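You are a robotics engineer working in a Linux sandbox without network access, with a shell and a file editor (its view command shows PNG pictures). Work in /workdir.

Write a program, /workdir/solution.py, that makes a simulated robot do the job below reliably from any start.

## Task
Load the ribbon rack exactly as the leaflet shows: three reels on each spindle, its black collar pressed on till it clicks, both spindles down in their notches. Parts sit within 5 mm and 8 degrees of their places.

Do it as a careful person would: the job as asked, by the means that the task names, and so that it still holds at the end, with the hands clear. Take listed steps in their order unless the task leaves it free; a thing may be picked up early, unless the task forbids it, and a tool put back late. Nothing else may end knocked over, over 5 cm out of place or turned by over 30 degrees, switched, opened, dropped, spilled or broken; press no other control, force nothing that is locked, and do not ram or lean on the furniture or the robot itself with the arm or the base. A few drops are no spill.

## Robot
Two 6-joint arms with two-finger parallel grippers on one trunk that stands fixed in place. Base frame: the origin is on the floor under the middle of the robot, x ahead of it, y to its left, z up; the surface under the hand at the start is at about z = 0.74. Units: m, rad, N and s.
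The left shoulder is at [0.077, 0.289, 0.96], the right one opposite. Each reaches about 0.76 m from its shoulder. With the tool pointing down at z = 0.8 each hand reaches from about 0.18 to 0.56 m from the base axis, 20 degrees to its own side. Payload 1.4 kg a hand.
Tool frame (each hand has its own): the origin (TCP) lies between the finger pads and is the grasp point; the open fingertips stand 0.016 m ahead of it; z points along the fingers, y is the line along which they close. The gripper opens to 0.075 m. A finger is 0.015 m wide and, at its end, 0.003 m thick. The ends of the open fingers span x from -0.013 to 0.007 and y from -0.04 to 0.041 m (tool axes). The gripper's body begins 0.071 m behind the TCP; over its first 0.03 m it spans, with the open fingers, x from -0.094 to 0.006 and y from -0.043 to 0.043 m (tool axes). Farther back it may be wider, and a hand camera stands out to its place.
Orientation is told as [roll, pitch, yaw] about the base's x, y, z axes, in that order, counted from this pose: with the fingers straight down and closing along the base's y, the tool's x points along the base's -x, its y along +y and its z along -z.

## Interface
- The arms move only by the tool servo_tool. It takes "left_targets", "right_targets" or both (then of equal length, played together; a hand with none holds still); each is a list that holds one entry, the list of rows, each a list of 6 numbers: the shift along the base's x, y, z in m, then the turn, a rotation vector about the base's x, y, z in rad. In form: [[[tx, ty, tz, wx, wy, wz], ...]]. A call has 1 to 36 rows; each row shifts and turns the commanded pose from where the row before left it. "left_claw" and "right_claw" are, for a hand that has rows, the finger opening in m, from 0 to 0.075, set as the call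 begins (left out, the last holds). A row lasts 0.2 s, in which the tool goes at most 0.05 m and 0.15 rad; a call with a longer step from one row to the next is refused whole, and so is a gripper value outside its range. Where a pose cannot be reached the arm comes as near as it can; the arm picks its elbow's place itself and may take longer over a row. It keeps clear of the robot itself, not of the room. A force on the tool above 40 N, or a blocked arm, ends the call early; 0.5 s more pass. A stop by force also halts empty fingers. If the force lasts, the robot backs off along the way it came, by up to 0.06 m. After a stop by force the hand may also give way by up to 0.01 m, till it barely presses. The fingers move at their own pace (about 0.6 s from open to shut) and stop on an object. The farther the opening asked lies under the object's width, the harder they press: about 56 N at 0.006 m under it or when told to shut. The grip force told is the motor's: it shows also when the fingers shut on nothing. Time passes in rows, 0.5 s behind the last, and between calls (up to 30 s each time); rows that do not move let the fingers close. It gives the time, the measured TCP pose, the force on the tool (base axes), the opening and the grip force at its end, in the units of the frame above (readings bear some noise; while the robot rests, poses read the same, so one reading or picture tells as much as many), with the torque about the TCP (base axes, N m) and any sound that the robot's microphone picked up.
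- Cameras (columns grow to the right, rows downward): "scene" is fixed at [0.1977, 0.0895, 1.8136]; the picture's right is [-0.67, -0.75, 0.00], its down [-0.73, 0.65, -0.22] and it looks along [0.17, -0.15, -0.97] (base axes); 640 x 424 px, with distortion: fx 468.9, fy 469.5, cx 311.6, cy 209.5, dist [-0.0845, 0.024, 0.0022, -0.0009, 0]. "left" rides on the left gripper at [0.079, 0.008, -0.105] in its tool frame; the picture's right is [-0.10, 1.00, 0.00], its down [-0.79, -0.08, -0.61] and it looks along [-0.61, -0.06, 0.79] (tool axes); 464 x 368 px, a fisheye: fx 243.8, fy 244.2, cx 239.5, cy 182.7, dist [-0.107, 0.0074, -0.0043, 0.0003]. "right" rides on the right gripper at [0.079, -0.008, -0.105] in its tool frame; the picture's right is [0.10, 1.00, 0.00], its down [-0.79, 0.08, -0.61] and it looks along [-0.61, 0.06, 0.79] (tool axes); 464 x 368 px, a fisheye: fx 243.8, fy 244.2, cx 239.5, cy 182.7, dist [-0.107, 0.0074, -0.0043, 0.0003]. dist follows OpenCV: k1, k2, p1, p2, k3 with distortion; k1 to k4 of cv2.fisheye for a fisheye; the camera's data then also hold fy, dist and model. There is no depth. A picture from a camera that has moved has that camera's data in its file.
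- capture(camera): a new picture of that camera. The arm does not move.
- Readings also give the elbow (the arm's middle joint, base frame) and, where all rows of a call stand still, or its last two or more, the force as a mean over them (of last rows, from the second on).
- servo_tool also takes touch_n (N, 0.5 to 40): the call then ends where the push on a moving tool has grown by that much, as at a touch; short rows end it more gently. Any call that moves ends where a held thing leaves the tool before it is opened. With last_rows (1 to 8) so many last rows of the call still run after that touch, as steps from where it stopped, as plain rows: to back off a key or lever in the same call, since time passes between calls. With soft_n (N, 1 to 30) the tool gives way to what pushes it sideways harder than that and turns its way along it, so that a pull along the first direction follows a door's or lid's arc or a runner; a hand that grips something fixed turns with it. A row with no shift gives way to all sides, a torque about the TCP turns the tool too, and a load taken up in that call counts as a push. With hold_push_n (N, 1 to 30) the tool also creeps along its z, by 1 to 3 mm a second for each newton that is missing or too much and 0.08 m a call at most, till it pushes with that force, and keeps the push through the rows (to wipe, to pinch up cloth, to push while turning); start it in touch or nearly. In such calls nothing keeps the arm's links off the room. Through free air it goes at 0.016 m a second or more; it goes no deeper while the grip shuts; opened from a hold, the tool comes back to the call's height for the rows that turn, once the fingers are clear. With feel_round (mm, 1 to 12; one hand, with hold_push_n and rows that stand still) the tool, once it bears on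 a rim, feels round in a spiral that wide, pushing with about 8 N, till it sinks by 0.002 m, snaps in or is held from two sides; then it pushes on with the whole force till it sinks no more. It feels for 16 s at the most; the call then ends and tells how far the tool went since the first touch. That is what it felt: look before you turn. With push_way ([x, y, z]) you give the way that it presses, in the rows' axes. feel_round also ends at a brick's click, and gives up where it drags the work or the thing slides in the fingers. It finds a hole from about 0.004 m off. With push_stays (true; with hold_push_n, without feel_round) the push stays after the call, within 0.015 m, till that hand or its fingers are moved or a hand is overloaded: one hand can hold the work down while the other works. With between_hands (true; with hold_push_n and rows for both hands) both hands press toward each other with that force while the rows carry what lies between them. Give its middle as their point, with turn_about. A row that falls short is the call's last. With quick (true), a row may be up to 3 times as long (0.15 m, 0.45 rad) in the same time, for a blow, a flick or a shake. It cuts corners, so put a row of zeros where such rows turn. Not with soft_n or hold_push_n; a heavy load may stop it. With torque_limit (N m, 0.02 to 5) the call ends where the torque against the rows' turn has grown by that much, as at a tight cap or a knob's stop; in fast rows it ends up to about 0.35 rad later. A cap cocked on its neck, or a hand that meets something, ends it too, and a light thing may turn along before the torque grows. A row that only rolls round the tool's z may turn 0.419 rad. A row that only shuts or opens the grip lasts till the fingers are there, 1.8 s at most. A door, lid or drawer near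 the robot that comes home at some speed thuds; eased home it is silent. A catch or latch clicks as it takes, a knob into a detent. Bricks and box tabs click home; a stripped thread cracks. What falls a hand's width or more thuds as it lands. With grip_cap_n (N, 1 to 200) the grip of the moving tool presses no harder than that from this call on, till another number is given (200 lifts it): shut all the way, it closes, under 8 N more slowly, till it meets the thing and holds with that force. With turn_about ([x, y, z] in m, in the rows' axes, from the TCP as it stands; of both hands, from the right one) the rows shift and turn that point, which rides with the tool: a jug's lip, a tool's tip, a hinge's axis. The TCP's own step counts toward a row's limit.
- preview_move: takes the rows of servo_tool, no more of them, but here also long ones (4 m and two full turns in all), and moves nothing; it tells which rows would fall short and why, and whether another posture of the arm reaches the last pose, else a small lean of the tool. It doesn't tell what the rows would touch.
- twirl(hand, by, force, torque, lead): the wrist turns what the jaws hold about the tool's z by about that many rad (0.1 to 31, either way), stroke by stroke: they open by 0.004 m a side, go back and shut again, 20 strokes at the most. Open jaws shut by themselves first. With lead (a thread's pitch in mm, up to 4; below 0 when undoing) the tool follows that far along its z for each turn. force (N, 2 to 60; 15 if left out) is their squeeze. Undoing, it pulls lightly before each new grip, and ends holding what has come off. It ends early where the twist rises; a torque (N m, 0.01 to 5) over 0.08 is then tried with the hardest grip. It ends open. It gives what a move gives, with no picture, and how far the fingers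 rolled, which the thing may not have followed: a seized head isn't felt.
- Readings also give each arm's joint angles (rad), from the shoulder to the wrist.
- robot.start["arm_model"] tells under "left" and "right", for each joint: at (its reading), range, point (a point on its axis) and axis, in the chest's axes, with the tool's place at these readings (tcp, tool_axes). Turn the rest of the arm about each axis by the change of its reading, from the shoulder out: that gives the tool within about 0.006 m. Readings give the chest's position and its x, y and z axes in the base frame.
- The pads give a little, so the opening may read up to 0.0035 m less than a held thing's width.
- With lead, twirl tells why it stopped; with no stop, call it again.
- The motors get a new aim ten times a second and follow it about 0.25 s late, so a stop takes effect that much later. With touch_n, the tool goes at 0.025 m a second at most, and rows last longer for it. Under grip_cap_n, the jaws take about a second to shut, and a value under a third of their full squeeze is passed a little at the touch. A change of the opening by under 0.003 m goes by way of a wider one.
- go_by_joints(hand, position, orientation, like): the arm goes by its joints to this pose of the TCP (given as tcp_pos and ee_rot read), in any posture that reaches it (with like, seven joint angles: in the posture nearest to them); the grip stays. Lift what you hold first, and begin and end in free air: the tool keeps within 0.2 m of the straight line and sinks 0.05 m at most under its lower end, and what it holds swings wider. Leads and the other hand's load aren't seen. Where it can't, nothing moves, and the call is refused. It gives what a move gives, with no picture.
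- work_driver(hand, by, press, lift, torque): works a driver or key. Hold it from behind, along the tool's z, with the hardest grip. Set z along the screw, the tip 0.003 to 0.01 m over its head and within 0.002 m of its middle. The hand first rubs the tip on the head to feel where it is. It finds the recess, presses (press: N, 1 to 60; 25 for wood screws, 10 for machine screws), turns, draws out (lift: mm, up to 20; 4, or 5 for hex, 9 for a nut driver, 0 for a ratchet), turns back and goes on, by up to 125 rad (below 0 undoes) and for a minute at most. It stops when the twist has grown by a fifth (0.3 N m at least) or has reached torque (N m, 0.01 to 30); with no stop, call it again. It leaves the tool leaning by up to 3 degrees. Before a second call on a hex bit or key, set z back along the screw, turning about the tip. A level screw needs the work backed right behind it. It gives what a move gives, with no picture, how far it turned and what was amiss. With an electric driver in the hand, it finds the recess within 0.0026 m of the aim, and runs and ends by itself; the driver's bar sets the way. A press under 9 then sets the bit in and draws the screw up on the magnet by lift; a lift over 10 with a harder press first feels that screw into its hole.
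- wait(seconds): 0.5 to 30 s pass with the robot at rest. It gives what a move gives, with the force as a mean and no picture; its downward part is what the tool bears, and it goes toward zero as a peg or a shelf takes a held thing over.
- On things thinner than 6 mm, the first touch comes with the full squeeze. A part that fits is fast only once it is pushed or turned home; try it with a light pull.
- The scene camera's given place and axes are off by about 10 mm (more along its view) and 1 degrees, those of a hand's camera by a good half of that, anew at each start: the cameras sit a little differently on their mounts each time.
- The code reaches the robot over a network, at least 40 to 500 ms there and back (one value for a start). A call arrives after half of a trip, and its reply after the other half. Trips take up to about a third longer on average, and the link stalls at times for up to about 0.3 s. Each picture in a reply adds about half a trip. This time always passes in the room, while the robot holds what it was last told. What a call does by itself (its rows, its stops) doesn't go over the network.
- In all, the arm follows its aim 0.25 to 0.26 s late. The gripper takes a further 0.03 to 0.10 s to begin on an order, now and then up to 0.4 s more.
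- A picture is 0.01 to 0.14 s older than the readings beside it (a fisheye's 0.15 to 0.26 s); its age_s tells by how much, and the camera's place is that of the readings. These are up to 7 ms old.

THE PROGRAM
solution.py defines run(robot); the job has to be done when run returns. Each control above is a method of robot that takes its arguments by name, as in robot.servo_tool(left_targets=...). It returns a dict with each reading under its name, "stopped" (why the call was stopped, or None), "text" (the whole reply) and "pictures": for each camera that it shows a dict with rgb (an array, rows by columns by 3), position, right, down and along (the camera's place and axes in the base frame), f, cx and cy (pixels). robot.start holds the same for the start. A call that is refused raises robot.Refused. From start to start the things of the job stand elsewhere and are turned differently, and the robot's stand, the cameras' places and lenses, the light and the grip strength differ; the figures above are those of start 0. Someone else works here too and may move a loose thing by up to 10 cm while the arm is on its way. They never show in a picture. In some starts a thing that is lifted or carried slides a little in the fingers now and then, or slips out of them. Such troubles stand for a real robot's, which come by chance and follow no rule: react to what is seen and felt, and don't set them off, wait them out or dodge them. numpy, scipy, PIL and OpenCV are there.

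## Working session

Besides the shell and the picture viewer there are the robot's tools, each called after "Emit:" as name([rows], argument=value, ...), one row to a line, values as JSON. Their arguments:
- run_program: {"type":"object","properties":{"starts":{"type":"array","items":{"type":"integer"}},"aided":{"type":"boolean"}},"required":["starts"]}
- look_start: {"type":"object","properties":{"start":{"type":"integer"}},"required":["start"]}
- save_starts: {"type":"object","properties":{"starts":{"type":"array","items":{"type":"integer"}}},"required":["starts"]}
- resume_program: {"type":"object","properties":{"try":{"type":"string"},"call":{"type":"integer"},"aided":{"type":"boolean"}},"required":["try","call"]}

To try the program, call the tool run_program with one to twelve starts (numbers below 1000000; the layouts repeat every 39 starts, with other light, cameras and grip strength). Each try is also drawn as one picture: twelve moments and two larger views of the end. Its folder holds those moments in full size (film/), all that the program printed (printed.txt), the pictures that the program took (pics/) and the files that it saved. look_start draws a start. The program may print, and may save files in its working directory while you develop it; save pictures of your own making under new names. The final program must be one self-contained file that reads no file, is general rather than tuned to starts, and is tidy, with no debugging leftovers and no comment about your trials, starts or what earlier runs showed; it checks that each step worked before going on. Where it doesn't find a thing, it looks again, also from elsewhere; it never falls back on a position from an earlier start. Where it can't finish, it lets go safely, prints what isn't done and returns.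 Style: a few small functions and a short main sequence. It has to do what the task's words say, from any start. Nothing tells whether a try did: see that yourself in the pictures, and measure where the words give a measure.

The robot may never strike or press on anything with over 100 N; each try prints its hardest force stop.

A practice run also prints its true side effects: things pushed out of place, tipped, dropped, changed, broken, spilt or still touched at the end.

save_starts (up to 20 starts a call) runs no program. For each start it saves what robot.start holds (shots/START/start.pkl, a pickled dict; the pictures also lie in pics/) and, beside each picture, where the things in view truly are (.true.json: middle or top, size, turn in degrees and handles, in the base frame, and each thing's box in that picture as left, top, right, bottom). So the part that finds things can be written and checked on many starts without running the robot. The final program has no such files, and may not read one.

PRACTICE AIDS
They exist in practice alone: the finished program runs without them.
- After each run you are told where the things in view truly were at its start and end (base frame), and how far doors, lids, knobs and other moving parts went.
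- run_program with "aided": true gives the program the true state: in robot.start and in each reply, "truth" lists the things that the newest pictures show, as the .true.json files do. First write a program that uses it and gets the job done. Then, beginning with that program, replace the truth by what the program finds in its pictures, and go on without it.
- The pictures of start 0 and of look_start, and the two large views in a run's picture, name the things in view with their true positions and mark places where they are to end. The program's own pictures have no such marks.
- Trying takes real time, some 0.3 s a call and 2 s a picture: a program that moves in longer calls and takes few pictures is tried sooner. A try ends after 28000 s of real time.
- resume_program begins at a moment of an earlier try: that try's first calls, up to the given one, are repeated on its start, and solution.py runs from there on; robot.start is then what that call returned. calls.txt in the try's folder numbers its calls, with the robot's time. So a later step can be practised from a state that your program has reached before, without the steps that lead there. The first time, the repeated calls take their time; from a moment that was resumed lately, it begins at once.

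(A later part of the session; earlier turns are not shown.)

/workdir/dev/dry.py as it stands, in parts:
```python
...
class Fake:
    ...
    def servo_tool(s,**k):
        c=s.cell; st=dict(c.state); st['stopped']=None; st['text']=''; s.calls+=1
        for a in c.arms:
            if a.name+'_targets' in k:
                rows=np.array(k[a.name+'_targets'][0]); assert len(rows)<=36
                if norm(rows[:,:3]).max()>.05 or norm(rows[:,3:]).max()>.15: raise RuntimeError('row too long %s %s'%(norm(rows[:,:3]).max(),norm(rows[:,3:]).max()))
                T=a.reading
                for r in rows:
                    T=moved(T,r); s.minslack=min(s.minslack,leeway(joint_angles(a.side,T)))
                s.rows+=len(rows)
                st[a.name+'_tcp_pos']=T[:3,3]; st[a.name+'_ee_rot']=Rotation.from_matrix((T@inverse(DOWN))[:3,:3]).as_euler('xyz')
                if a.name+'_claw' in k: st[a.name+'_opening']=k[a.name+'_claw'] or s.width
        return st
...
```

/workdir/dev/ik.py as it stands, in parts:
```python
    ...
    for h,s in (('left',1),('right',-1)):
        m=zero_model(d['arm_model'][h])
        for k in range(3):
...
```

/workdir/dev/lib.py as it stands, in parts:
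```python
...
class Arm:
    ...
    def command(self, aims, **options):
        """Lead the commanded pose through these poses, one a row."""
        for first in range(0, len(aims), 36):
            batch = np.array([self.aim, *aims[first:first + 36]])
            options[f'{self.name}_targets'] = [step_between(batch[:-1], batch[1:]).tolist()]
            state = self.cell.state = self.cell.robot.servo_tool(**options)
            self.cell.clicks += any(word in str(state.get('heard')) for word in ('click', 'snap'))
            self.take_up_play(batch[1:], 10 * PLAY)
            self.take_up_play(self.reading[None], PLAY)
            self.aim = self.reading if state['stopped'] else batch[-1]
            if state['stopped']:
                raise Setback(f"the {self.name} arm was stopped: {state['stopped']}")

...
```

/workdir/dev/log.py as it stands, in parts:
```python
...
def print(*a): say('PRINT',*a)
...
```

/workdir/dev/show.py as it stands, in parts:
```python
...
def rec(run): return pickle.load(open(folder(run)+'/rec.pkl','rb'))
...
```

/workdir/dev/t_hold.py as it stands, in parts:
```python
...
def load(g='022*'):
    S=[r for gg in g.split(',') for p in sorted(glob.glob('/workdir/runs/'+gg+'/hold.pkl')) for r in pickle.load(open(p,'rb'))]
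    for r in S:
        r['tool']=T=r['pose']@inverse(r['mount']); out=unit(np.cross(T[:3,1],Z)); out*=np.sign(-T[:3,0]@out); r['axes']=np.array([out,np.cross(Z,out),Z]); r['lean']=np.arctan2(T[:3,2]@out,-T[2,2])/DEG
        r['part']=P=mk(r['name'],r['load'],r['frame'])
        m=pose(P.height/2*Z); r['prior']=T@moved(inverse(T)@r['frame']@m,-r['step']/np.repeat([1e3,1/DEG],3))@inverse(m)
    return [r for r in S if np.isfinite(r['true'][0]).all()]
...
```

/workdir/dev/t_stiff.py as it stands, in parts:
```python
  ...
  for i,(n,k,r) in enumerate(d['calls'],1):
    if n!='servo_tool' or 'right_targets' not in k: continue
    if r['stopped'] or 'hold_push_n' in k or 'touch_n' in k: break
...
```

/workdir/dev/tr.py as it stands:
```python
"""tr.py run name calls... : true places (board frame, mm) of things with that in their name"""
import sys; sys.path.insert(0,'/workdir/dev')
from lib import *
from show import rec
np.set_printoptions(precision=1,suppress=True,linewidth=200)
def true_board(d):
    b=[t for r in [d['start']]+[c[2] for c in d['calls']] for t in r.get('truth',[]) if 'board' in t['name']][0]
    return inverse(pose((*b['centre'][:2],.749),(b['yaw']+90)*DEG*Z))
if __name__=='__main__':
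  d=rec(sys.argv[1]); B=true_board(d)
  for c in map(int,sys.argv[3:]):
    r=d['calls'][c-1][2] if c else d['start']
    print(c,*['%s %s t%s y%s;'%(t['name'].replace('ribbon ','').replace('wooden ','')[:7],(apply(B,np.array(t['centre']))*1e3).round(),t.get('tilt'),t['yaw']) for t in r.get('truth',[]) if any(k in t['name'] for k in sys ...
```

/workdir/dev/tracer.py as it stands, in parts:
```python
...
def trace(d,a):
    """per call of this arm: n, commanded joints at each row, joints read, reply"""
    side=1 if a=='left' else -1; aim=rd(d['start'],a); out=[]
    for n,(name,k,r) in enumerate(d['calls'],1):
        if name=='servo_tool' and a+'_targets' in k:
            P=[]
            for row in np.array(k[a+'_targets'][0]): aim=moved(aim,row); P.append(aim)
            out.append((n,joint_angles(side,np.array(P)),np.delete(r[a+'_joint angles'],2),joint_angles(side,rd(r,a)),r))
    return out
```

```bash
cd /workdir; python3 - <<'EOF'
import pickle,numpy as np
np.set_printoptions(precision=3,suppress=True,linewidth=200)
r=pickle.load(open('runs/029_start126/rec.pkl','rb'))
for i in (41,42,43):
    n,k,rep=r['calls'][i-1]; print(i,n,np.array(k['right_targets'][0]).shape,np.array(k['right_targets'][0]).sum(0)); print('  ',rep['text'][:700].replace('\n',' | ')); 
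print([k for k in rep if k!='truth'])
print([(j['range']) for j in r['start']['arm_model']['right']['joints']] if 'joints' in r['start']['arm_model']['right'] else r['start']['arm_model']['right'].keys())
r=pickle.load(open('runs/029_start125/rec.pkl','rb'))
for i in (304,306,307,308,309,310):
    n,k,rep=r['calls'][i-1]; h='left' if 'left_targets' in k else 'right'; print(i,n,h,np.array(k[h+'_targets'][0]).shape,np.array(k[h+'_targets'][0]).sum(0)); print('  ',rep['text'][:330].replace('\n',' | ')); print('  ',rep[h+'_tcp_pos'],rep[h+'_joint angles'])
EOF
```

```text
41 servo_tool (1, 6) [0. 0. 0. 0. 0. 0.]
   time: 96.6 | left_tcp_pos: [0.2664, 0.4602, 0.9994] | left_ee_rot: [-0.002, -0.003, -0.004] | left_ft_force: [1.1, -0.6, -1.2] | left_mean force: [0.17, -0.02, -0.18] | left_ft_torque: [0.0, -0.04, 0.03] | left_opening: 0.075 | left_gripper_force: 0.1 | left_joint angles: [-0.571, 0.094, 0.0, 1.648, 1.396, 1.567, -0.574] | left_elbow: [0.1017, 0.3238, 1.2216] | right_tcp_pos: [0.5953, -0.0759, 0.8138] | right_ee_rot: [0.04, -0.471, 0.785] | right_ft_force: [-1.5, -0.6, 0.2] | right_mean force: [-1.25, -0.45, -0.19] | right_ft_torque: [0.03, 0.02, -0.03] | right_opening: 0.009 | right_gripper_force: 38.6 | right_joint angles: [0.36, 1.213, 0.0, 0.611, 0.899, 1.346, -0.387] | right_elbow: [0.3098, -0.2028, 1.052] | right joints al
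42 servo_tool (21, 6) [0.    0.    0.166 0.    0.    0.   ]
   time: 99.0 | left_tcp_pos: [0.2664, 0.4602, 0.9994] | left_ee_rot: [-0.002, -0.003, -0.004] | left_ft_force: [0.0, -0.7, 0.3] | left_ft_torque: [0.04, -0.09, 0.03] | left_opening: 0.075 | left_gripper_force: 0.0 | left_joint angles: [-0.571, 0.094, 0.0, 1.648, 1.396, 1.567, -0.574] | left_elbow: [0.1017, 0.3238, 1.2216] | right_tcp_pos: [0.5982, -0.0756, 0.8659] | right_ee_rot: [0.03, -0.494, 0.791] | right_ft_force: [-4.5, -1.8, 1.9] | right_ft_torque: [0.03, -0.13, -0.03] | right_opening: 0.009 | right_gripper_force: 39.2 | right_joint angles: [0.36, 1.278, 0.0, 0.279, 1.141, 1.344, -0.387] | right_elbow: [0.3124, -0.2028, 1.0313] | right hand out of reach, approached as far as the arm can: row 7 (row 7: the arm can't take
43 servo_tool (14, 6) [0.    0.    0.108 0.    0.    0.   ]
   time: 100.1 | left_tcp_pos: [0.2664, 0.4602, 0.9994] | left_ee_rot: [-0.002, -0.003, -0.004] | left_ft_force: [0.4, 0.0, -1.1] | left_ft_torque: [0.01, -0.03, 0.03] | left_opening: 0.075 | left_gripper_force: 0.0 | left_joint angles: [-0.571, 0.094, 0.0, 1.648, 1.396, 1.567, -0.574] | left_elbow: [0.1017, 0.3238, 1.2216] | right_tcp_pos: [0.5928, -0.0775, 0.8724] | right_ee_rot: [0.036, -0.48, 0.787] | right_ft_force: [-4.5, -2.1, 1.0] | right_ft_torque: [0.03, -0.07, -0.01] | right_opening: 0.009 | right_gripper_force: 39.2 | right_joint angles: [0.36, 1.257, 0.0, 0.29, 1.168, 1.346, -0.387] | right_elbow: [0.3139, -0.206, 1.0402] | right hand out of reach, approached as far as the arm can: row 2 (row 2: the arm can't take 
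['stopped', 'text', 'time', 'left_tcp_pos', 'left_ee_rot', 'left_ft_force', 'left_ft_torque', 'left_opening', 'left_gripper_force', 'left_joint angles', 'left_elbow', 'right_tcp_pos', 'right_ee_rot', 'right_ft_force', 'right_ft_torque', 'right_opening', 'right_gripper_force', 'right_joint angles', 'right_elbow', 'right hand out of reach, approached as far as the arm can', "right joints allow a turn about the tool's z of", 'chest position', 'chest axes', 'pictures']
dict_keys(['at', 'range', 'point', 'axis', 'slides', 'tcp', 'tool_axes'])
304 servo_tool left (5, 6) [ 0.013 -0.007 -0.001  0.002 -0.001  0.003]
   time: 621.8 | left_tcp_pos: [0.3547, 0.0606, 0.9478] | left_ee_rot: [0.002, -0.232, -0.552] | left_ft_force: [-2.3, 1.2, -1.0] | left_mean force: [-5.25, 3.91, -2.38] | left_ft_torque: [-0.03, -0.02, 0.04] | left_opening: 0.0749 | left_gripper_force: 0.0 | left_joint angles: [0.681, 0.37, 0.0, 1.497, 1.044, 1.604, 0.126] | left_elbow: [0.1495, 0.
   [0.3547, 0.0606, 0.9478] [0.681, 0.37, 0.0, 1.497, 1.044, 1.604, 0.126]
306 servo_tool left (18, 6) [ 0.09  -0.035 -0.111 -0.593  0.126 -1.075]
   time: 628.8 | left_tcp_pos: [0.4619, 0.0215, 0.8494] | left_ee_rot: [-0.22, -0.689, -1.597] | left_ft_force: [2.3, -0.6, 1.6] | left_mean force: [5.21, -1.02, 2.85] | left_ft_torque: [-0.05, 0.14, 0.05] | left_opening: 0.0676 | left_gripper_force: 0.0 | left_joint angles: [0.445, 0.937, 0.0, 1.031, 1.101, 0.855, -1.204] | left_elbow: [0.269, 0.20
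   [0.4619, 0.0215, 0.8494] [0.445, 0.937, 0.0, 1.031, 1.101, 0.855, -1.204]
307 servo_tool left (22, 6) [-0.197  0.438  0.151  0.681  0.321  1.622]
   time: 636.4 | left_tcp_pos: [0.2502, 0.4644, 0.9874] | left_ee_rot: [-0.052, 0.03, 0.037] | left_ft_force: [2.0, 1.7, 1.1] | left_mean force: [4.04, 1.63, 1.5] | left_ft_torque: [-0.04, 0.01, 0.01] | left_opening: 0.0677 | left_gripper_force: 0.0 | left_joint angles: [-0.632, 0.105, 0.0, 1.691, 1.4, 1.543, -0.595] | left_elbow: [0.098, 0.3312, 1.
   [0.2502, 0.4644, 0.9874] [-0.632, 0.105, 0.0, 1.691, 1.4, 1.543, -0.595]
308 servo_tool right (27, 6) [ 0.168  0.466 -0.154 -0.064 -0.153  1.454]
   time: 644.6 | left_tcp_pos: [0.25, 0.4644, 0.9874] | left_ee_rot: [-0.052, 0.03, 0.037] | left_ft_force: [1.1, 1.6, 0.4] | left_mean force: [1.49, 0.81, 0.41] | left_ft_torque: [-0.01, 0.0, -0.05] | left_opening: 0.0677 | left_gripper_force: 0.1 | left_joint angles: [-0.632, 0.105, 0.0, 1.691, 1.4, 1.543, -0.595] | left_elbow: [0.0983, 0.3278, 1.
   [0.4298, 0.0101, 0.8754] [0.742, 0.902, 0.0, 0.927, 1.164, 1.524, -0.709]
309 servo_tool right (24, 6) [-0.165 -0.47   0.125 -0.05   0.142 -1.453]
   time: 680.1 | left_tcp_pos: [0.2494, 0.4643, 0.9875] | left_ee_rot: [-0.052, 0.029, 0.038] | left_ft_force: [1.5, 0.6, 0.6] | left_mean force: [1.02, 0.52, 0.24] | left_ft_torque: [-0.01, 0.0, -0.01] | left_opening: 0.0677 | left_gripper_force: 0.0 | left_joint angles: [-0.634, 0.103, 0.0, 1.693, 1.4, 1.545, -0.595] | left_elbow: [0.0983, 0.3278,
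   [0.2662, -0.4615, 0.9697] [-0.574, 0.122, 0.0, 1.74, 1.306, 1.569, -0.576]
310 servo_tool left (22, 6) [ 0.195 -0.437 -0.151 -0.575 -0.428 -1.654]
   time: 715.3 | left_tcp_pos: [0.4626, 0.0252, 0.851] | left_ee_rot: [-0.038, -0.682, -1.686] | left_ft_force: [1.2, -0.5, 2.0] | left_mean force: [1.8, 0.03, 2.42] | left_ft_torque: [-0.01, 0.09, 0.03] | left_opening: 0.0673 | left_gripper_force: 0.1 | left_joint angles: [0.457, 0.78, 0.0, 1.304, 0.836, 0.92, -1.166] | left_elbow: [0.2428, 0.2094,
   [0.4626, 0.0252, 0.851] [0.457, 0.78, 0.0, 1.304, 0.836, 0.92, -1.166]
```

```bash
cd /workdir; python3 - <<'EOF'
import pickle,numpy as np,glob,collections
np.set_printoptions(precision=3,suppress=True,linewidth=200)
r=pickle.load(open('runs/029_start126/rec.pkl','rb'))
print(r['start']['arm_model']['right']['range'])
base=None
def odd(rep): return {k:v for k,v in rep.items() if not k.startswith(('left_','right_','chest')) and k not in('stopped','text','time','truth','pictures','stops so far','heard') and 'joints allow' not in k}
for i in (42,43,45): print(i,odd(r['calls'][i-1][2]))
for f in sorted(glob.glob('runs/02[4-9]*/rec.pkl')):
    if 'start126' in f: continue
    r=pickle.load(open(f,'rb'))
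    for i,(n,k,rep) in enumerate(r['calls']):
        if n=='servo_tool' and odd(rep): print(f.split('/')[1],i+1,str(odd(rep))[:420])
EOF
```

```text
[[-2.58309, 3.01942], [-1.53589, 2.05949], [0.0, 0.0], [0.03491, 3.05433], [-1.53589, 1.53589], [0.03491, 3.10669], [-2.05949, 2.05949]]
42 {'right hand out of reach, approached as far as the arm can': "row 7 (row 7: the arm can't take that pose from this posture; short by 0.007 m and 0.0 rad)"}
43 {'right hand out of reach, approached as far as the arm can': "row 2 (row 2: the arm can't take that pose from this posture; short by 0.008 m and 0.0 rad)"}
45 {'right hand out of reach, approached as far as the arm can': "row 2 (row 2: the arm can't take that pose from this posture; short by 0.009 m and 0.0 rad)"}
025_start104 290 {'stopped in row 12 (right hand)': 'the held thing left the tool; the commanded pose is now the measured one'}
029_start174 238 {'left hand out of reach, approached as far as the arm can': 'row 18 (row 18: joint 4 at its end (1 is at the shoulder); short by 0.004 m and 0.0 rad)'}
```

```bash
cd /workdir; awk '$1>=205 && $1<=283' runs/029_start121/log.txt | grep -v "  look \|survey" | cut -c1-165; python3 dev/tr.py 29/121 spindle,red,green,collar 212 218 222 226 230 236 240 246 249 252 257 267 | cut -c1-330
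```

```text
 205   406s     hold spindle True 0.54 best 0.57 [-0.   0.1  0.2 -0.1  0.2 -0.2] foot [-25.3  60.6 110.3]
 206   414s      nudge r [  3.2   1.6 -11. ] [-22.7  62.6 104.2] lag [5.2 1.2 5.3] F [-1.1 -2.2  0.6] 
 207   415s      nudge r [ 1.5  0.2 -4.9] [-21.2  64.  102.1] lag [4.8 0.3 2.7] F [-3.2 -2.4  1.3] 
 208   416s      nudge r [  0.4  -0.8 -13.6] [-19.1  66.5  99.9] lag [ 2.6 -3.1 -7.9] F [-3.3 -4.1  7.4] 
 209   418s      nudge r [ -1.2  -2.5 -10.3] [-18.1  72.5  99.5] lag [ -0.9 -12.3 -16. ] F [-1.7 -1.4  8.6] 
 210   419s      nudge r [ 0.  0. 32.] [-20.6  60.4 104. ] lag [3.4 0.6 9.4] F [-0.3  0.  -2.9] 
 211   420s      nudge r [0.  0.  4.7] [-20.5  59.1 107.8] lag [ 3.9  1.6 10. ] F [-1.1 -1.2 -1.1] 
 212   420s     hold spindle True 0.49 best 0.53 [-0.   0.2  0.8  0.   0.8  0. ] foot [-20.   59.4 107. ]
 213   429s      nudge r [ -1.8   2.4 -19.2] [-15.5  63.5 100.3] lag [-1.8 -0.7 -2.4] F [ 1.1 -1.4  2.2] 
 214   430s      nudge r [ -4.7  -0.4 -11.9] [-15.3  67.1  99.3] lag [ -7.   -5.1 -12.1] F [ 0.1 -2.4  4.9] 
 215   432s      nudge r [ 0.   0.  28.1] [-23.4  60.  104.2] lag [1.7 2.3 9.3] F [-0.9  0.2 -2.8] 
 216   433s      nudge r [0.  0.  4.7] [-23.6  60.4 108.6] lag [2.  2.  9.6] F [-1.4 -3.  -1.8] 
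 217   433s     hold spindle True 0.52 best 0.55 [ 0.2 -0.1 -0.   0.1  0.4  0.1] foot [-23.1  60.  108.1]
 218   442s      nudge r [  1.9   0.9 -10.6] [-21.2  62.3 103.7] lag [1.9 0.6 3.6] F [-0.4 -1.3  1.2] 
 219   442s      nudge r [ 0.6 -0.7 -5.8] [-20.5  64.  100.9] lag [ 1.6 -1.8  0.8] F [-1.2 -2.6  3.5] 
 220   444s      nudge r [  0.   -1.9 -13.3] [-19.5  66.4  98.7] lag [-1.2 -5.2 -9.2] F [-3.4 -2.6  5.3] 
 221   445s      nudge r [ 0.   0.  25.2] [-24.   61.2 104.7] lag [3.9 0.1 8.9] F [-0.6 -0.5 -2.8] 
 222   446s      nudge r [0.  0.  4.5] [-24.6  60.3 107.8] lag [ 5.   0.8 10.2] F [-0.2 -0.3 -2.4] 
 223   446s     hold spindle True 0.52 best 0.56 [ 0.1 -0.1 -1.  -0.2 -0.3 -0.2] foot [-25.4  59.8 108.4]
 224   454s      nudge r [  2.9   2.8 -10.5] [-22.8  62.1 103.3] lag [5.3 1.2 4.8] F [-1.9 -2.3  0.3] 
 225   455s      nudge r [ 1.1  1.1 -5.3] [-20.8  63.8 100.8] lag [4.4 0.6 2.1] F [-2.5 -2.7  0.7] 
 226   456s      nudge r [ -0.3  -0.1 -13.1] [-17.6  67.   99.6] lag [ 0.1 -2.3 -9. ] F [-2.2 -1.1  7.4] 
 227   458s      nudge r [ 0.  0. 25.] [-20.2  63.7 105.9] lag [3.4 1.1 8.8] F [ 0.3 -0.6 -1.6] 
 228   459s      nudge r [0.  0.  4.5] [-21.   62.6 110.2] lag [4.7 1.8 8.9] F [ 2.1  1.  -1.1] 
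 229   459s     hold spindle True 0.51 best 0.57 [-0.  -0.1 -0.6  0.  -0.9  0. ] foot [-21.2  62.  111.4]
 230   469s      nudge r [ -1.2  -0.2 -11.5] [-20.  63. 107.] lag [2.5 0.3 1.9] F [ 0.5 -0.4  1.9] 
 231   470s      nudge r [-2.  -0.8 -6.7] [-20.3  62.6 102.3] lag [ 1.2 -0.5  0.1] F [ 1.1 -0.4  2.7] 
 232   471s      nudge r [ -1.7  -0.5 -13.3] [-18.   65.7 100.7] lag [ -3.3  -4.4 -10.9] F [-1.1 -1.9  6. ] 
 233   472s      nudge r [ 0.   0.  26.9] [-23.9  59.6 105.7] lag [3.  2.3 9.9] F [ 0.5 -0.9 -2. ] 
 234   473s      nudge r [0.  0.  5.4] [-24.4  59.3 110.1] lag [ 3.4  2.7 10.8] F [-0.2 -0.3 -3.2] 
 235   473s     hold spindle True 0.56 best 0.57 [-0.2  0.2  0.8 -0.1  0.1 -0.1] foot [-24.8  60.  109.5]
 236   482s      nudge r [  3.1   1.5 -10.8] [-22.1  61.9 103.8] lag [4.3 2.  5.5] F [-1.3 -1.9  1.8] 
 237   483s      nudge r [ 1.3  0.2 -5.2] [-20.9  63.7 101.5] lag [3.4 1.  2.9] F [-0.3 -0.5  1. ] 
 238   484s      nudge r [  0.4  -1.1 -13.2] [-18.6  66.6  99.7] lag [ 0.6 -2.7 -7.8] F [-1.4 -3.1  4.9] 
 239   486s      nudge r [ -1.3  -3.1 -10.4] [-17.9  71.3  99.5] lag [ -2.4 -11.1 -16.4] F [-1.2 -2.3  6.1] 
 240   487s      nudge r [ 0.   0.  32.4] [-23.5  60.2 105.4] lag [4.7 0.6 8.2] F [-0.5  0.  -1.8] 
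 241   488s      nudge r [0.  0.  3.5] [-23.4  59.5 106.3] lag [ 4.8  1.3 10.6] F [ 0.4  0.2 -2.3] 
 242   488s     hold spindle True 0.57 best 0.57 [-0.3  0.   0.2 -0.  -0.1 -0. ] foot [-22.5  59.  106.7]
 243   498s      nudge r [ -0.1   3.3 -18.3] [-16.8  63.8 101.4] lag [-0.2 -1.3 -2.1] F [3.4 0.4 1.1] 
 244   499s      nudge r [ -3.9  -0.  -12.1] [-16.5  66.6 100.2] lag [ -4.9  -4.5 -12.2] F [ 0.8 -2.   8.1] 
 245   500s      nudge r [ 0.   0.  28.2] [-23.5  61.1 106. ] lag [2.8 1.3 8.8] F [ 0.1 -0.3 -2.5] 
 246   501s      nudge r [0.  0.  4.3] [-24.6  60.5 108.8] lag [ 4.1  2.  10.2] F [ 4.4  2.6 -4.2] 
 246   501s PRINT Setback: the spindle part does not go down.
 246   501s RECOVER 2
 247   504s      nudge r [ 0.   0.  71.1] [-23.3  62.  180.1] lag [ 2.4  1.3 10.2] F [-0.5 -2.1 -3.1] 
 248   505s      nudge r [0. 0. 0.] [-23.5  62.  180.1] lag [ 2.4  1.3 10.2] F [-0.1 -0.1 -2.3] 
 249   505s     hold spindle True 0.56 best 0.61 [-0.  -0.  -0.1 -0.  -0.2  0. ] foot [-24.8  62.2 179.9]
 249   505s PUT spindle [   0.  -135.     1.5]
 251   523s      travel r [   2.3 -131.7   51. ] lag [-2.4 -1.9 -7.2] F [0.1 1.5 3.6] 
 252   523s     hold spindle False 0.32 best 0.38 [0. 0. 0. 0. 0. 0.] foot [   2.3 -131.7   51. ]
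 252   523s PRINT Setback: the spindle part sits askew in the fingers.
 252   523s RECOVER 3
 253   534s      nudge r [  0.    0.  109.2] [  -3.  -134.7  147.8] lag [ 1.6 -0.7  6.3] F [-0.2  0.3 -2.1] 
 254   535s      nudge r [0.  0.  2.3] [  -1.9 -134.5  149.3] lag [ 0.8 -1.   7.1] F [ 0.4  0.8 -1.6] 
 255   535s     hold spindle False 0.38 best 0.42 [0. 0. 0. 0. 0. 0.] foot [  -1.9 -134.5  149.3]
 255   535s PUT spindle [   0.  -135.     1.5]
 256   544s      travel r [  -0.1 -134.6   50.1] lag [ 0.1 -0.7 -6.2] F [-2.6 -0.4  3.5] 
 257   544s     hold spindle False 0.38 best 0.43 [0. 0. 0. 0. 0. 0.] foot [  -0.1 -134.6   50.1]
 257   544s PRINT Setback: the spindle part sits askew in the fingers.
 257   544s RECOVER 4
 258   556s      nudge r [  0.   0. 109.] [   1.3 -133.9  147.4] lag [-0.7 -0.6  6.4] F [-1.   0.  -2.9] 
 259   557s      nudge r [0.  0.  2.7] [   0.8 -134.   150.2] lag [-0.6  0.1  6.3] F [-1.7  0.5 -4.3] 
 260   557s     hold spindle False 0.38 best 0.43 [0. 0. 0. 0. 0. 0.] foot [   0.8 -134.   150.2]
 260   557s PUT spindle [   0.  -135.     1.5]
 261   569s      travel r [   3.5 -131.6   50.9] lag [-1.9 -3.2 -7.2] F [-0.4 -0.5  2. ] 
 262   569s     hold spindle True 0.32 best 0.46 [ 0.8 -0.7 -7.1 -1.   8.5  0.3] foot [   3.1 -126.9   58. ]
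 263   579s      glide r [   3.2 -125.4   57. ] lag [ -2.   -6.9 -10.1] F [0.4 0.6 1.6] 
 264   580s      nudge r [ -2.2  -6.7 -17. ] [   3.  -126.4   55.7] lag [ -4.3 -10.  -26.1] F [-1.2 -0.3  8.4] 
 265   582s      nudge r [ 0.   0.  42.1] [  -5.3 -138.5   68.4] lag [ 2.5 -2.4  4.7] F [ 0.3  0.3 -2.8] 
 266   583s      nudge r [0.  0.  0.5] [  -5.3 -138.5   68.2] lag [ 2.4 -2.4  5.4] F [-0.4  1.  -2.5] 
 267   583s     hold spindle False 0.36 best 0.45 [0. 0. 0. 0. 0. 0.] foot [  -5.3 -138.5   68.2]
 267   583s PRINT Setback: the spindle part sits askew in the fingers.
 267   583s RECOVER 5
 268   594s      nudge r [ 0.   0.  86.9] [  -3.6 -139.8  153.2] lag [ 0.8 -2.   6.6] F [ 0.6 -0.6 -2.9] 
 269   595s      nudge r [0. 0. 0.] [  -3.5 -139.8  153.2] lag [ 0.7 -1.9  6.6] F [ 0.8 -0.4 -2.3] 
 270   595s     hold spindle True 0.23 best 0.46 [ 4.5 -0.7  1.8 -0.  -8.1 -0. ] foot [  -4.8 -145.   155.5]
 270   595s PUT spindle [   0.  -135.     1.5]
 271   606s PRINT Setback: the right arm fell short.
 271   606s RECOVER 6
 272   609s      nudge r [ 0.   0.  96.8] [  -3.1 -132.8  134.7] lag [ 4.7  2.3 20. ] F [ 0.6 -0.5 -2.6] 
 273   610s      nudge r [ 0.   0.  15.7] [  -2.7 -132.8  150.8] lag [ 4.6  1.8 19.6] F [ 4.1 -0.4 -2.6] 
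 274   610s     hold spindle True 0.46 best 0.46 [ 0.   0.1  0.6 -0.1  0.4 -0.2] foot [  -2.4 -131.9  150.8]
 274   610s PUT spindle [   0.  -135.     1.5]
 275   623s PRINT Setback: the right arm fell short.
 275   623s RECOVER 7
 276   626s      nudge r [ 0.   0.  99.1] [  -3.7 -140.   122. ] lag [ 3.5  3.2 32.8] F [-0.5  0.3 -4.2] 
 277   628s      nudge r [ 0.   0.  28.6] [  -2.3 -140.   150.6] lag [ 2.2  3.5 32.9] F [-2.5 -0.5 -3.2] 
 278   628s     hold spindle True 0.45 best 0.45 [-1.1 -0.5  0.1  0.5 -1.5  0.6] foot [  -2.6 -142.1  150.7]
 278   628s PUT spindle [   0.  -135.     1.5]
 279   640s      travel r [   1.8 -133.6   38.9] lag [-1.   0.3  4.9] F [-1.2 -2.1  6.8] 
 280   640s     hold spindle False 0.40 best 0.46 [0. 0. 0. 0. 0. 0.] foot [   1.8 -133.6   38.9]
 280   640s PRINT Setback: the spindle part sits askew in the fingers.
 280   640s RECOVER 8
 281   652s      nudge r [  0.    0.  113.4] [  -1.6 -141.4  130.8] lag [ 3.6  3.2 29.3] F [ 0.6  1.2 -2. ] {'heard': 'pop'}
 282   654s      nudge r [ 0.   0.  20.2] [  -2.  -141.5  150.2] lag [ 4.   3.4 30. ] F [ 0.3 -0.3 -1.8] 
 283   654s     hold spindle True 0.41 best 0.46 [ 0.1 -0.1  0.3  0.1  0.2  0.1] foot [  -5.3 -140.8  148.3]
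 283   654s PUT spindle [   0.  -135.     1.5]
 283   654s PRINT Setback: row 1 steps farther than a row can; nothing moved.
 283   654s RECOVER 9
 283   654s CRASH Traceback (most recent call last):
212 spindle [  81. -124.   64.] t0 y-117.0; red ree [-14.  53.  97.] t91 y-178.0; green r [-14.   8.  98.] t92 y-172.0; spindle [-14.  30.  98.] t91 y0.0; black c [125. 293.   6.] t0 y-106.0; black c [-14. -10.  97.] t91 y-180.0;
218 spindle [  81. -124.   64.] t0 y-117.0; red ree [-17.  57.  95.] t89 y180.0; green r [-16.  11.  95.] t92 y-173.0; spindle [-16.  34.  95.] t89 y1.0; black c [125. 293.   6.] t0 y-106.0; black c [-16.  -6.  95.] t89 y-179.0;
222 spindle [  81. -124.   64.] t0 y-117.0; red ree [-20.  54.  97.] t90 y-180.0; green r [-19.   9.  99.] t92 y-173.0; spindle [-20.  32.  98.] t90 y1.0; black c [125. 293.   6.] t0 y-106.0; black c [-19.  -9.  99.] t90 y-180.0;
226 spindle [  81. -124.   64.] t0 y-117.0; red ree [-13.  61.  96.] t93 y-174.0; green r [-11.  17.  91.] t93 y-168.0; spindle [-12.  39.  93.] t97 y2.0; black c [125. 293.   6.] t0 y-106.0; black c [-11.  -1.  89.] t97 y-175.0;
230 spindle [  81. -124.   64.] t0 y-117.0; red ree [-14.  58.  96.] t89 y179.0; green r [-13.  13.  97.] t92 y-172.0; spindle [-13.  35.  96.] t89 y0.0; black c [125. 293.   6.] t0 y-106.0; black c [-13.  -5.  97.] t89 y180.0;
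236 spindle [  81. -124.   64.] t0 y-117.0; red ree [-18.  56.  95.] t90 y-179.0; green r [-16.  11.  95.] t92 y-174.0; spindle [-17.  33.  94.] t90 y2.0; black c [125. 293.   6.] t0 y-106.0; black c [-15.  -7.  94.] t90 y-178.0;
240 spindle [  81. -124.   64.] t0 y-117.0; red ree [-18.  54.  95.] t91 y-179.0; green r [-16.   8.  95.] t92 y-172.0; spindle [-16.  31.  95.] t91 y1.0; black c [125. 293.   6.] t0 y-106.0; black c [-16.  -9.  94.] t91 y-179.0;
246 spindle [  81. -124.   64.] t0 y-117.0; red ree [-19.  55.  97.] t89 y-180.0; green r [-19.  10.  98.] t91 y-175.0; spindle [-19.  33.  98.] t89 y1.0; black c [125. 293.   6.] t0 y-106.0; black c [-19.  -8.  98.] t89 y-180.0;
249 spindle [  81. -124.   64.] t0 y-117.0; red ree [-18.  57. 168.] t89 y180.0; green r [-18.  11. 170.] t91 y-174.0; spindle [-18.  34. 169.] t89 y0.0; black c [125. 293.   6.] t0 y-106.0; black c [-18.  -6. 170.] t89 y180.0;
252 spindle [  81. -124.   64.] t0 y-117.0; red ree [  -4. -124.   60.] t4 y-24.0; green r [  -4. -122.  105.] t2 y-74.0; spindle [  -4. -123.   83.] t4 y171.0; black c [125. 293.   6.] t0 y-106.0; black c [  -3. -121.  123.] t4 y-33.0;
257 spindle [  81. -124.   64.] t0 y-117.0; red ree [  -7. -124.   60.] t3 y-17.0; green r [  -6. -123.  104.] t3 y-67.0; spindle [  -6. -124.   83.] t3 y178.0; black c [125. 293.   6.] t0 y-106.0; black c [  -5. -122.  123.] t3 y-27.0;
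267 spindle [  81. -124.   64.] t0 y-117.0; red ree [ -10. -133.   67.] t11 y-39.0; green r [  -7. -125.  113.] t11 y-87.0; spindle [  -9. -129.   90.] t11 y156.0; black c [125. 293.   6.] t0 y-106.0; black c [  -7. -122.  129.] t11 y-48.0;
```

```bash
cd /workdir; n=$(grep "TAKE spindle" runs/029_start121/log.txt | tail -1 | awk '{print $1}'); awk -v n=$n '$1>=n-1 && $1<=n+20' runs/029_start121/log.txt | grep -v "survey" | cut -c1-165; python3 dev/tr.py 29/121 spindle,red,white,green $((n+2)) $((n+4)) $((n+6)) $((n+8)) $((n+10)) $((n+12)) | cut -c1-330; cat dev/hm.py
```

```text
 147   272s      glide r [  -7.9 -139.   169. ] lag [1.7 0.4 4.3] F [-0.8 -1.1 -1. ] 
 148   272s   look r  790/1061 [ 0.2 -0.5 -0.3  0.1 -0.   0. ]
 148   272s     loc collar 0 0.64 [64.  65.8] at [   0.4 -134.3   98.9] moved [0.4 0.7 0.5] axis [-0.2 -0.1 57.3]
 148   272s     loc collar 0 0.64 [64.  65.8] at [   0.4 -134.3   98.9] moved [0.4 0.7 0.5] axis [-0.2 -0.1 57.3]
 148   272s TAKE spindle by right cost 1.0 lean -50 from [   0.4 -134.3    0.3] to [-20.   62.5  55.5]
 149   280s      travel r [   8.2 -149.7  121.9] lag [-0.2 -3.  -1.9] F [ 2.2 -0.8  2. ] 
 150   280s   look r  706/887 [ 2.1 -2.4  1.1  0.2 -0.6 -0.1]
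 150   280s     loc spindle 4 0.65 [65.4 64.5 64.2] at [   0.7 -131.4    0.1] moved [-0.   0.9 -0.2] axis [-0.3 -1.6 57.3]
 151   282s      glide r [   3.6 -140.7   92.9] lag [ 0.1 -1.2 -0.4] F [-1.9  0.   1.4] 
 152   282s   look r  671/885 [-0.2  0.4 -0.1 -0.1 -0.  -0. ]
 152   282s     loc spindle 4 0.74 [73.5 73.6 74.1] at [   1.3 -132.1    0.7] moved [ 0.3 -0.4  0.7] axis [-0.5 -1.3 57.3]
 153   285s      nudge r [ -3.6   8.8 -22.2] [  -0.1 -132.3   71.8] lag [-0.2 -0.6 -1.5] F [ 5.9 -2.5 -1.5] 
 154   286s      grip r [  -0.7 -132.1   71.2] lag [ 0.3 -0.7 -0.9] F [0.4 0.6 0.6] 
 155   287s      glide r [  -1.  -132.2   34.6] lag [ 1.8 -1.1  6.2] F [-0.4 -0.1 -2.2] 
 155   287s   held, opening 52.8 force 45
 155   287s PUT spindle [-20.   62.5  55.5]
 157   297s      travel r [-22.3  63.1 107.7] lag [ 2.3 -0.6  1.3] F [ 0.   0.4 -0.2] 
 158   297s   look r  465/637 [ 0.6  0.8 -0.3 -0.2  0.   0.2]
 158   297s     hold spindle True 0.34 best 0.54 [-6.9  0.4 -7.3  0.1  1.   0.1] foot [-24.2  64.6 115.8]
 159   306s      glide r [-22.3  62.6 103.9] lag [2.  0.5 2.3] F [-0.4  0.   1. ] 
 160   307s      nudge r [  1.7  -0.1 -16.7] [-19.5  65.8  98.4] lag [ 0.3 -2.9 -7.3] F [1.  4.4 3.2] 
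 161   308s      nudge r [-0.5 -2.3 -9.6] [-19.3  68.9  97.3] lag [ -1.4  -8.7 -14.1] F [-2.9 -3.   7.9] 
 162   310s      nudge r [ 0.   0.  30.1] [-24.4  60.8 103.1] lag [ 4.8 -0.2  7.8] F [ 1.3  1.8 -4. ] 
 163   311s      nudge r [0.  0.  3.3] [-24.3  59.7 105.1] lag [4.9 1.  9.1] F [-2.2 -1.3 -2.7] 
 164   311s   look r  475/662 [-0.3  0.5 -0.4 -0.   0.1  0.1]
 164   311s     hold spindle True 0.50 best 0.56 [ 6.   1.3 -8.2 -0.7 -1.  -0.8] foot [-27.7  50.2 107.5]
 165   319s      nudge r [  3.9   8.7 -18.9] [-20.5  60.2 101.3] lag [ 2.1 -1.4 -3.3] F [-2.9 -2.8  2.5] 
 166   320s      nudge r [ -1.1   1.8 -11.9] [-17.7  67.1 100.7] lag [ -2.3  -6.8 -13.8] F [-2.2 -2.9  6.9] 
 167   322s      nudge r [ 0.   0.  29.8] [-24.2  60.7 107.1] lag [4.1 0.7 8.2] F [ 2.6  2.8 -3.1] 
 168   322s      nudge r [0.  0.  3.7] [-24.8  60.1 109.6] lag [4.6 1.5 9.4] F [-0.4 -0.8 -2.5] 
150 spindle [  81. -124.   64.] t0 y-117.0; red ree [   0. -135.   42.] t0 y-101.0; white r [   0. -135.   64.] t0 y165.0; green r [   1. -134.   86.] t0 y-67.0; spindle [   0. -135.   65.] t0 y-158.0;
152 spindle [  81. -124.   64.] t0 y-117.0; red ree [   0. -135.   42.] t0 y-101.0; white r [   0. -135.   64.] t0 y165.0; green r [   1. -134.   86.] t0 y-67.0; spindle [   0. -135.   65.] t0 y-158.0;
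154 spindle [  81. -124.   64.] t0 y-117.0; red ree [   1. -135.   42.] t0 y-101.0; white r [   0. -134.   64.] t0 y165.0; green r [   0. -134.   86.] t0 y-67.0; spindle [   0. -134.   65.] t0 y-158.0;
156 spindle [  81. -124.   64.] t0 y-117.0; red ree [-15.  54. 148.] t87 y8.0; white r [-16.  32. 149.] t87 y-1.0; green r [-16.   9. 151.] t90 y-179.0; spindle [-16.  31. 149.] t87 y0.0;
158 spindle [  81. -124.   64.] t0 y-117.0; red ree [-21.  48. 106.] t88 y7.0; white r [-21.  27. 107.] t88 y-1.0; green r [-22.   3. 109.] t90 y-179.0; spindle [-22.  26. 108.] t88 y0.0;
160 spindle [  81. -124.   64.] t0 y-117.0; red ree [-19.  49.  94.] t93 y-7.0; white r [-18.  27.  91.] t93 y2.0; green r [-17.   5.  90.] t92 y-172.0; spindle [-18.  27.  92.] t95 y1.0;
"""hm.py cols half run:call ... : marks coloured by hit (green) / off (red, with found point) / no edge (blue)"""
import sys; sys.path.insert(0,'/workdir/dev')
from lib import *
from show import rec,tile
from ov import noted,mk
def hm(v,part,solids,sc,half,reach=2):
    im=cv2.resize(np.clip(v.raw*1.3,0,255).astype(np.uint8),None,fx=sc,fy=sc,interpolation=cv2.INTER_CUBIC)
    m=part.marks(v,part.pose,solids); found,across,con=find_edges(v,m,reach); px=v.project(m[:,0]); miss=((found-px)*across).sum(1); trust=np.clip((con-.04)/.06,0,1)
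    P=lambda p:tuple(np.round((p+.5)*sc-.5).astype(int).tolist())
    for p,f,e,t in zip(px,found,miss,trust):
        if t<=.3: cv2.circle(im,P(p),1,(0,128,255),-1)
        elif abs(e)<.8: cv2.circle(im,P(p),1,(0,255,0),-1)
        else: cv2.circle(im,P(p),1,(255,0,0),-1); cv2.line(im,P(p),P(f),(255,255,0),1)
    c=((v.project(part.middle(part.pose)[None])[0])*sc).astype(int)
    im=cv2.copyMakeBorder(im,*[half*sc*2]*4,cv2.BORDER_CONSTANT); c=np.clip(c+half*sc*2,half*sc,[im.shape[1]-half*sc,im.shape[0]-half*sc])
    im=im[c[1]-half*sc:c[1]+half*sc,c[0]-half*sc:c[0]+half*sc].copy()
    cv2.putText(im,'%.2f'%(((abs(miss)<.8)&(trust>.3)).mean()),(3,30),0,.5,(255,255,0),1)
    return im
if __name__=='__main__':
    half=int(sys.argv[2]); sc=max(1,300//half); ims=[]
    for a in sys.argv[3:]:
        r,c=a.split(':'); d=rec(r); v=noted(d,int(c)); p=mk(*v.note['parts'][-1]); im=hm(v,p,RACK,sc,half); cv2.putText(im,a,(3,14),0,.5,(255,255,0),1); ims.append(im)
    tile(ims,int(sys.argv[1]))
```

```bash
cd /workdir; python3 dev/hm.py 3 150 29/121:152 29/121:158 29/121:164; python3 - <<'EOF'
import pickle,numpy as np
r=pickle.load(open('/workdir/runs/029_start121/rec.pkl','rb'))
for i in range(153,161):
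    n,k,rep=r['calls'][i-1]; print(i,n,rep.get('right_opening'),rep.get('right_gripper_force'),rep.get('heard'),rep.get('right_tcp_pos'),[ (x['name'][:5],x.get('middle') or x.get('top') or x) for x in rep.get('truth',[]) if 'white' in x['name']])
EOF
```

```text
153 servo_tool 0.068 0.1 None [0.3854, -0.093, 0.8185] [('white', {'name': 'white ribbon reel', 'centre': [0.39, -0.1, 0.813], 'size': [0.054, 0.054, 0.022], 'yaw': 165.0, 'tilt': 0, 'foot_top_z': [0.802, 0.824]})]
154 servo_tool 0.0526 42.9 None [0.3849, -0.0929, 0.8179] [('white', {'name': 'white ribbon reel', 'centre': [0.39, -0.099, 0.813], 'size': [0.054, 0.054, 0.022], 'yaw': 165.0, 'tilt': 0, 'foot_top_z': [0.802, 0.824]})]
155 servo_tool 0.0528 44.7 None [0.3835, -0.0923, 0.852] [('white', {'name': 'white ribbon reel', 'centre': [0.39, -0.099, 0.82], 'size': [0.054, 0.054, 0.022], 'yaw': 165.0, 'tilt': 0, 'foot_top_z': [0.809, 0.831]})]
156 servo_tool 0.0528 44.3 None [0.3737, 0.0425, 0.9011] [('white', {'name': 'white ribbon reel', 'centre': [0.374, 0.067, 0.898], 'size': [0.054, 0.054, 0.022], 'yaw': -1.0, 'tilt': 87, 'foot_top_z': [0.862, 0.933]})]
157 servo_tool 0.0528 44.7 None [0.3689, 0.0367, 0.8593] [('white', {'name': 'white ribbon reel', 'centre': [0.369, 0.062, 0.856], 'size': [0.054, 0.054, 0.022], 'yaw': -1.0, 'tilt': 88, 'foot_top_z': [0.82, 0.892]})]
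158 capture None None None None [('white', {'name': 'white ribbon reel', 'centre': [0.369, 0.062, 0.856], 'size': [0.054, 0.054, 0.022], 'yaw': -1.0, 'tilt': 88, 'foot_top_z': [0.82, 0.892]})]
159 servo_tool 0.0528 44.3 None [0.3716, 0.0344, 0.847] [('white', {'name': 'white ribbon reel', 'centre': [0.37, 0.06, 0.844], 'size': [0.054, 0.054, 0.022], 'yaw': -1.0, 'tilt': 88, 'foot_top_z': [0.808, 0.88]})]
160 servo_tool 0.0528 44.4 None [0.3749, 0.0378, 0.84] [('white', {'name': 'white ribbon reel', 'centre': [0.372, 0.062, 0.84], 'size': [0.054, 0.054, 0.022], 'yaw': 2.0, 'tilt': 93, 'foot_top_z': [0.804, 0.877]})]
```

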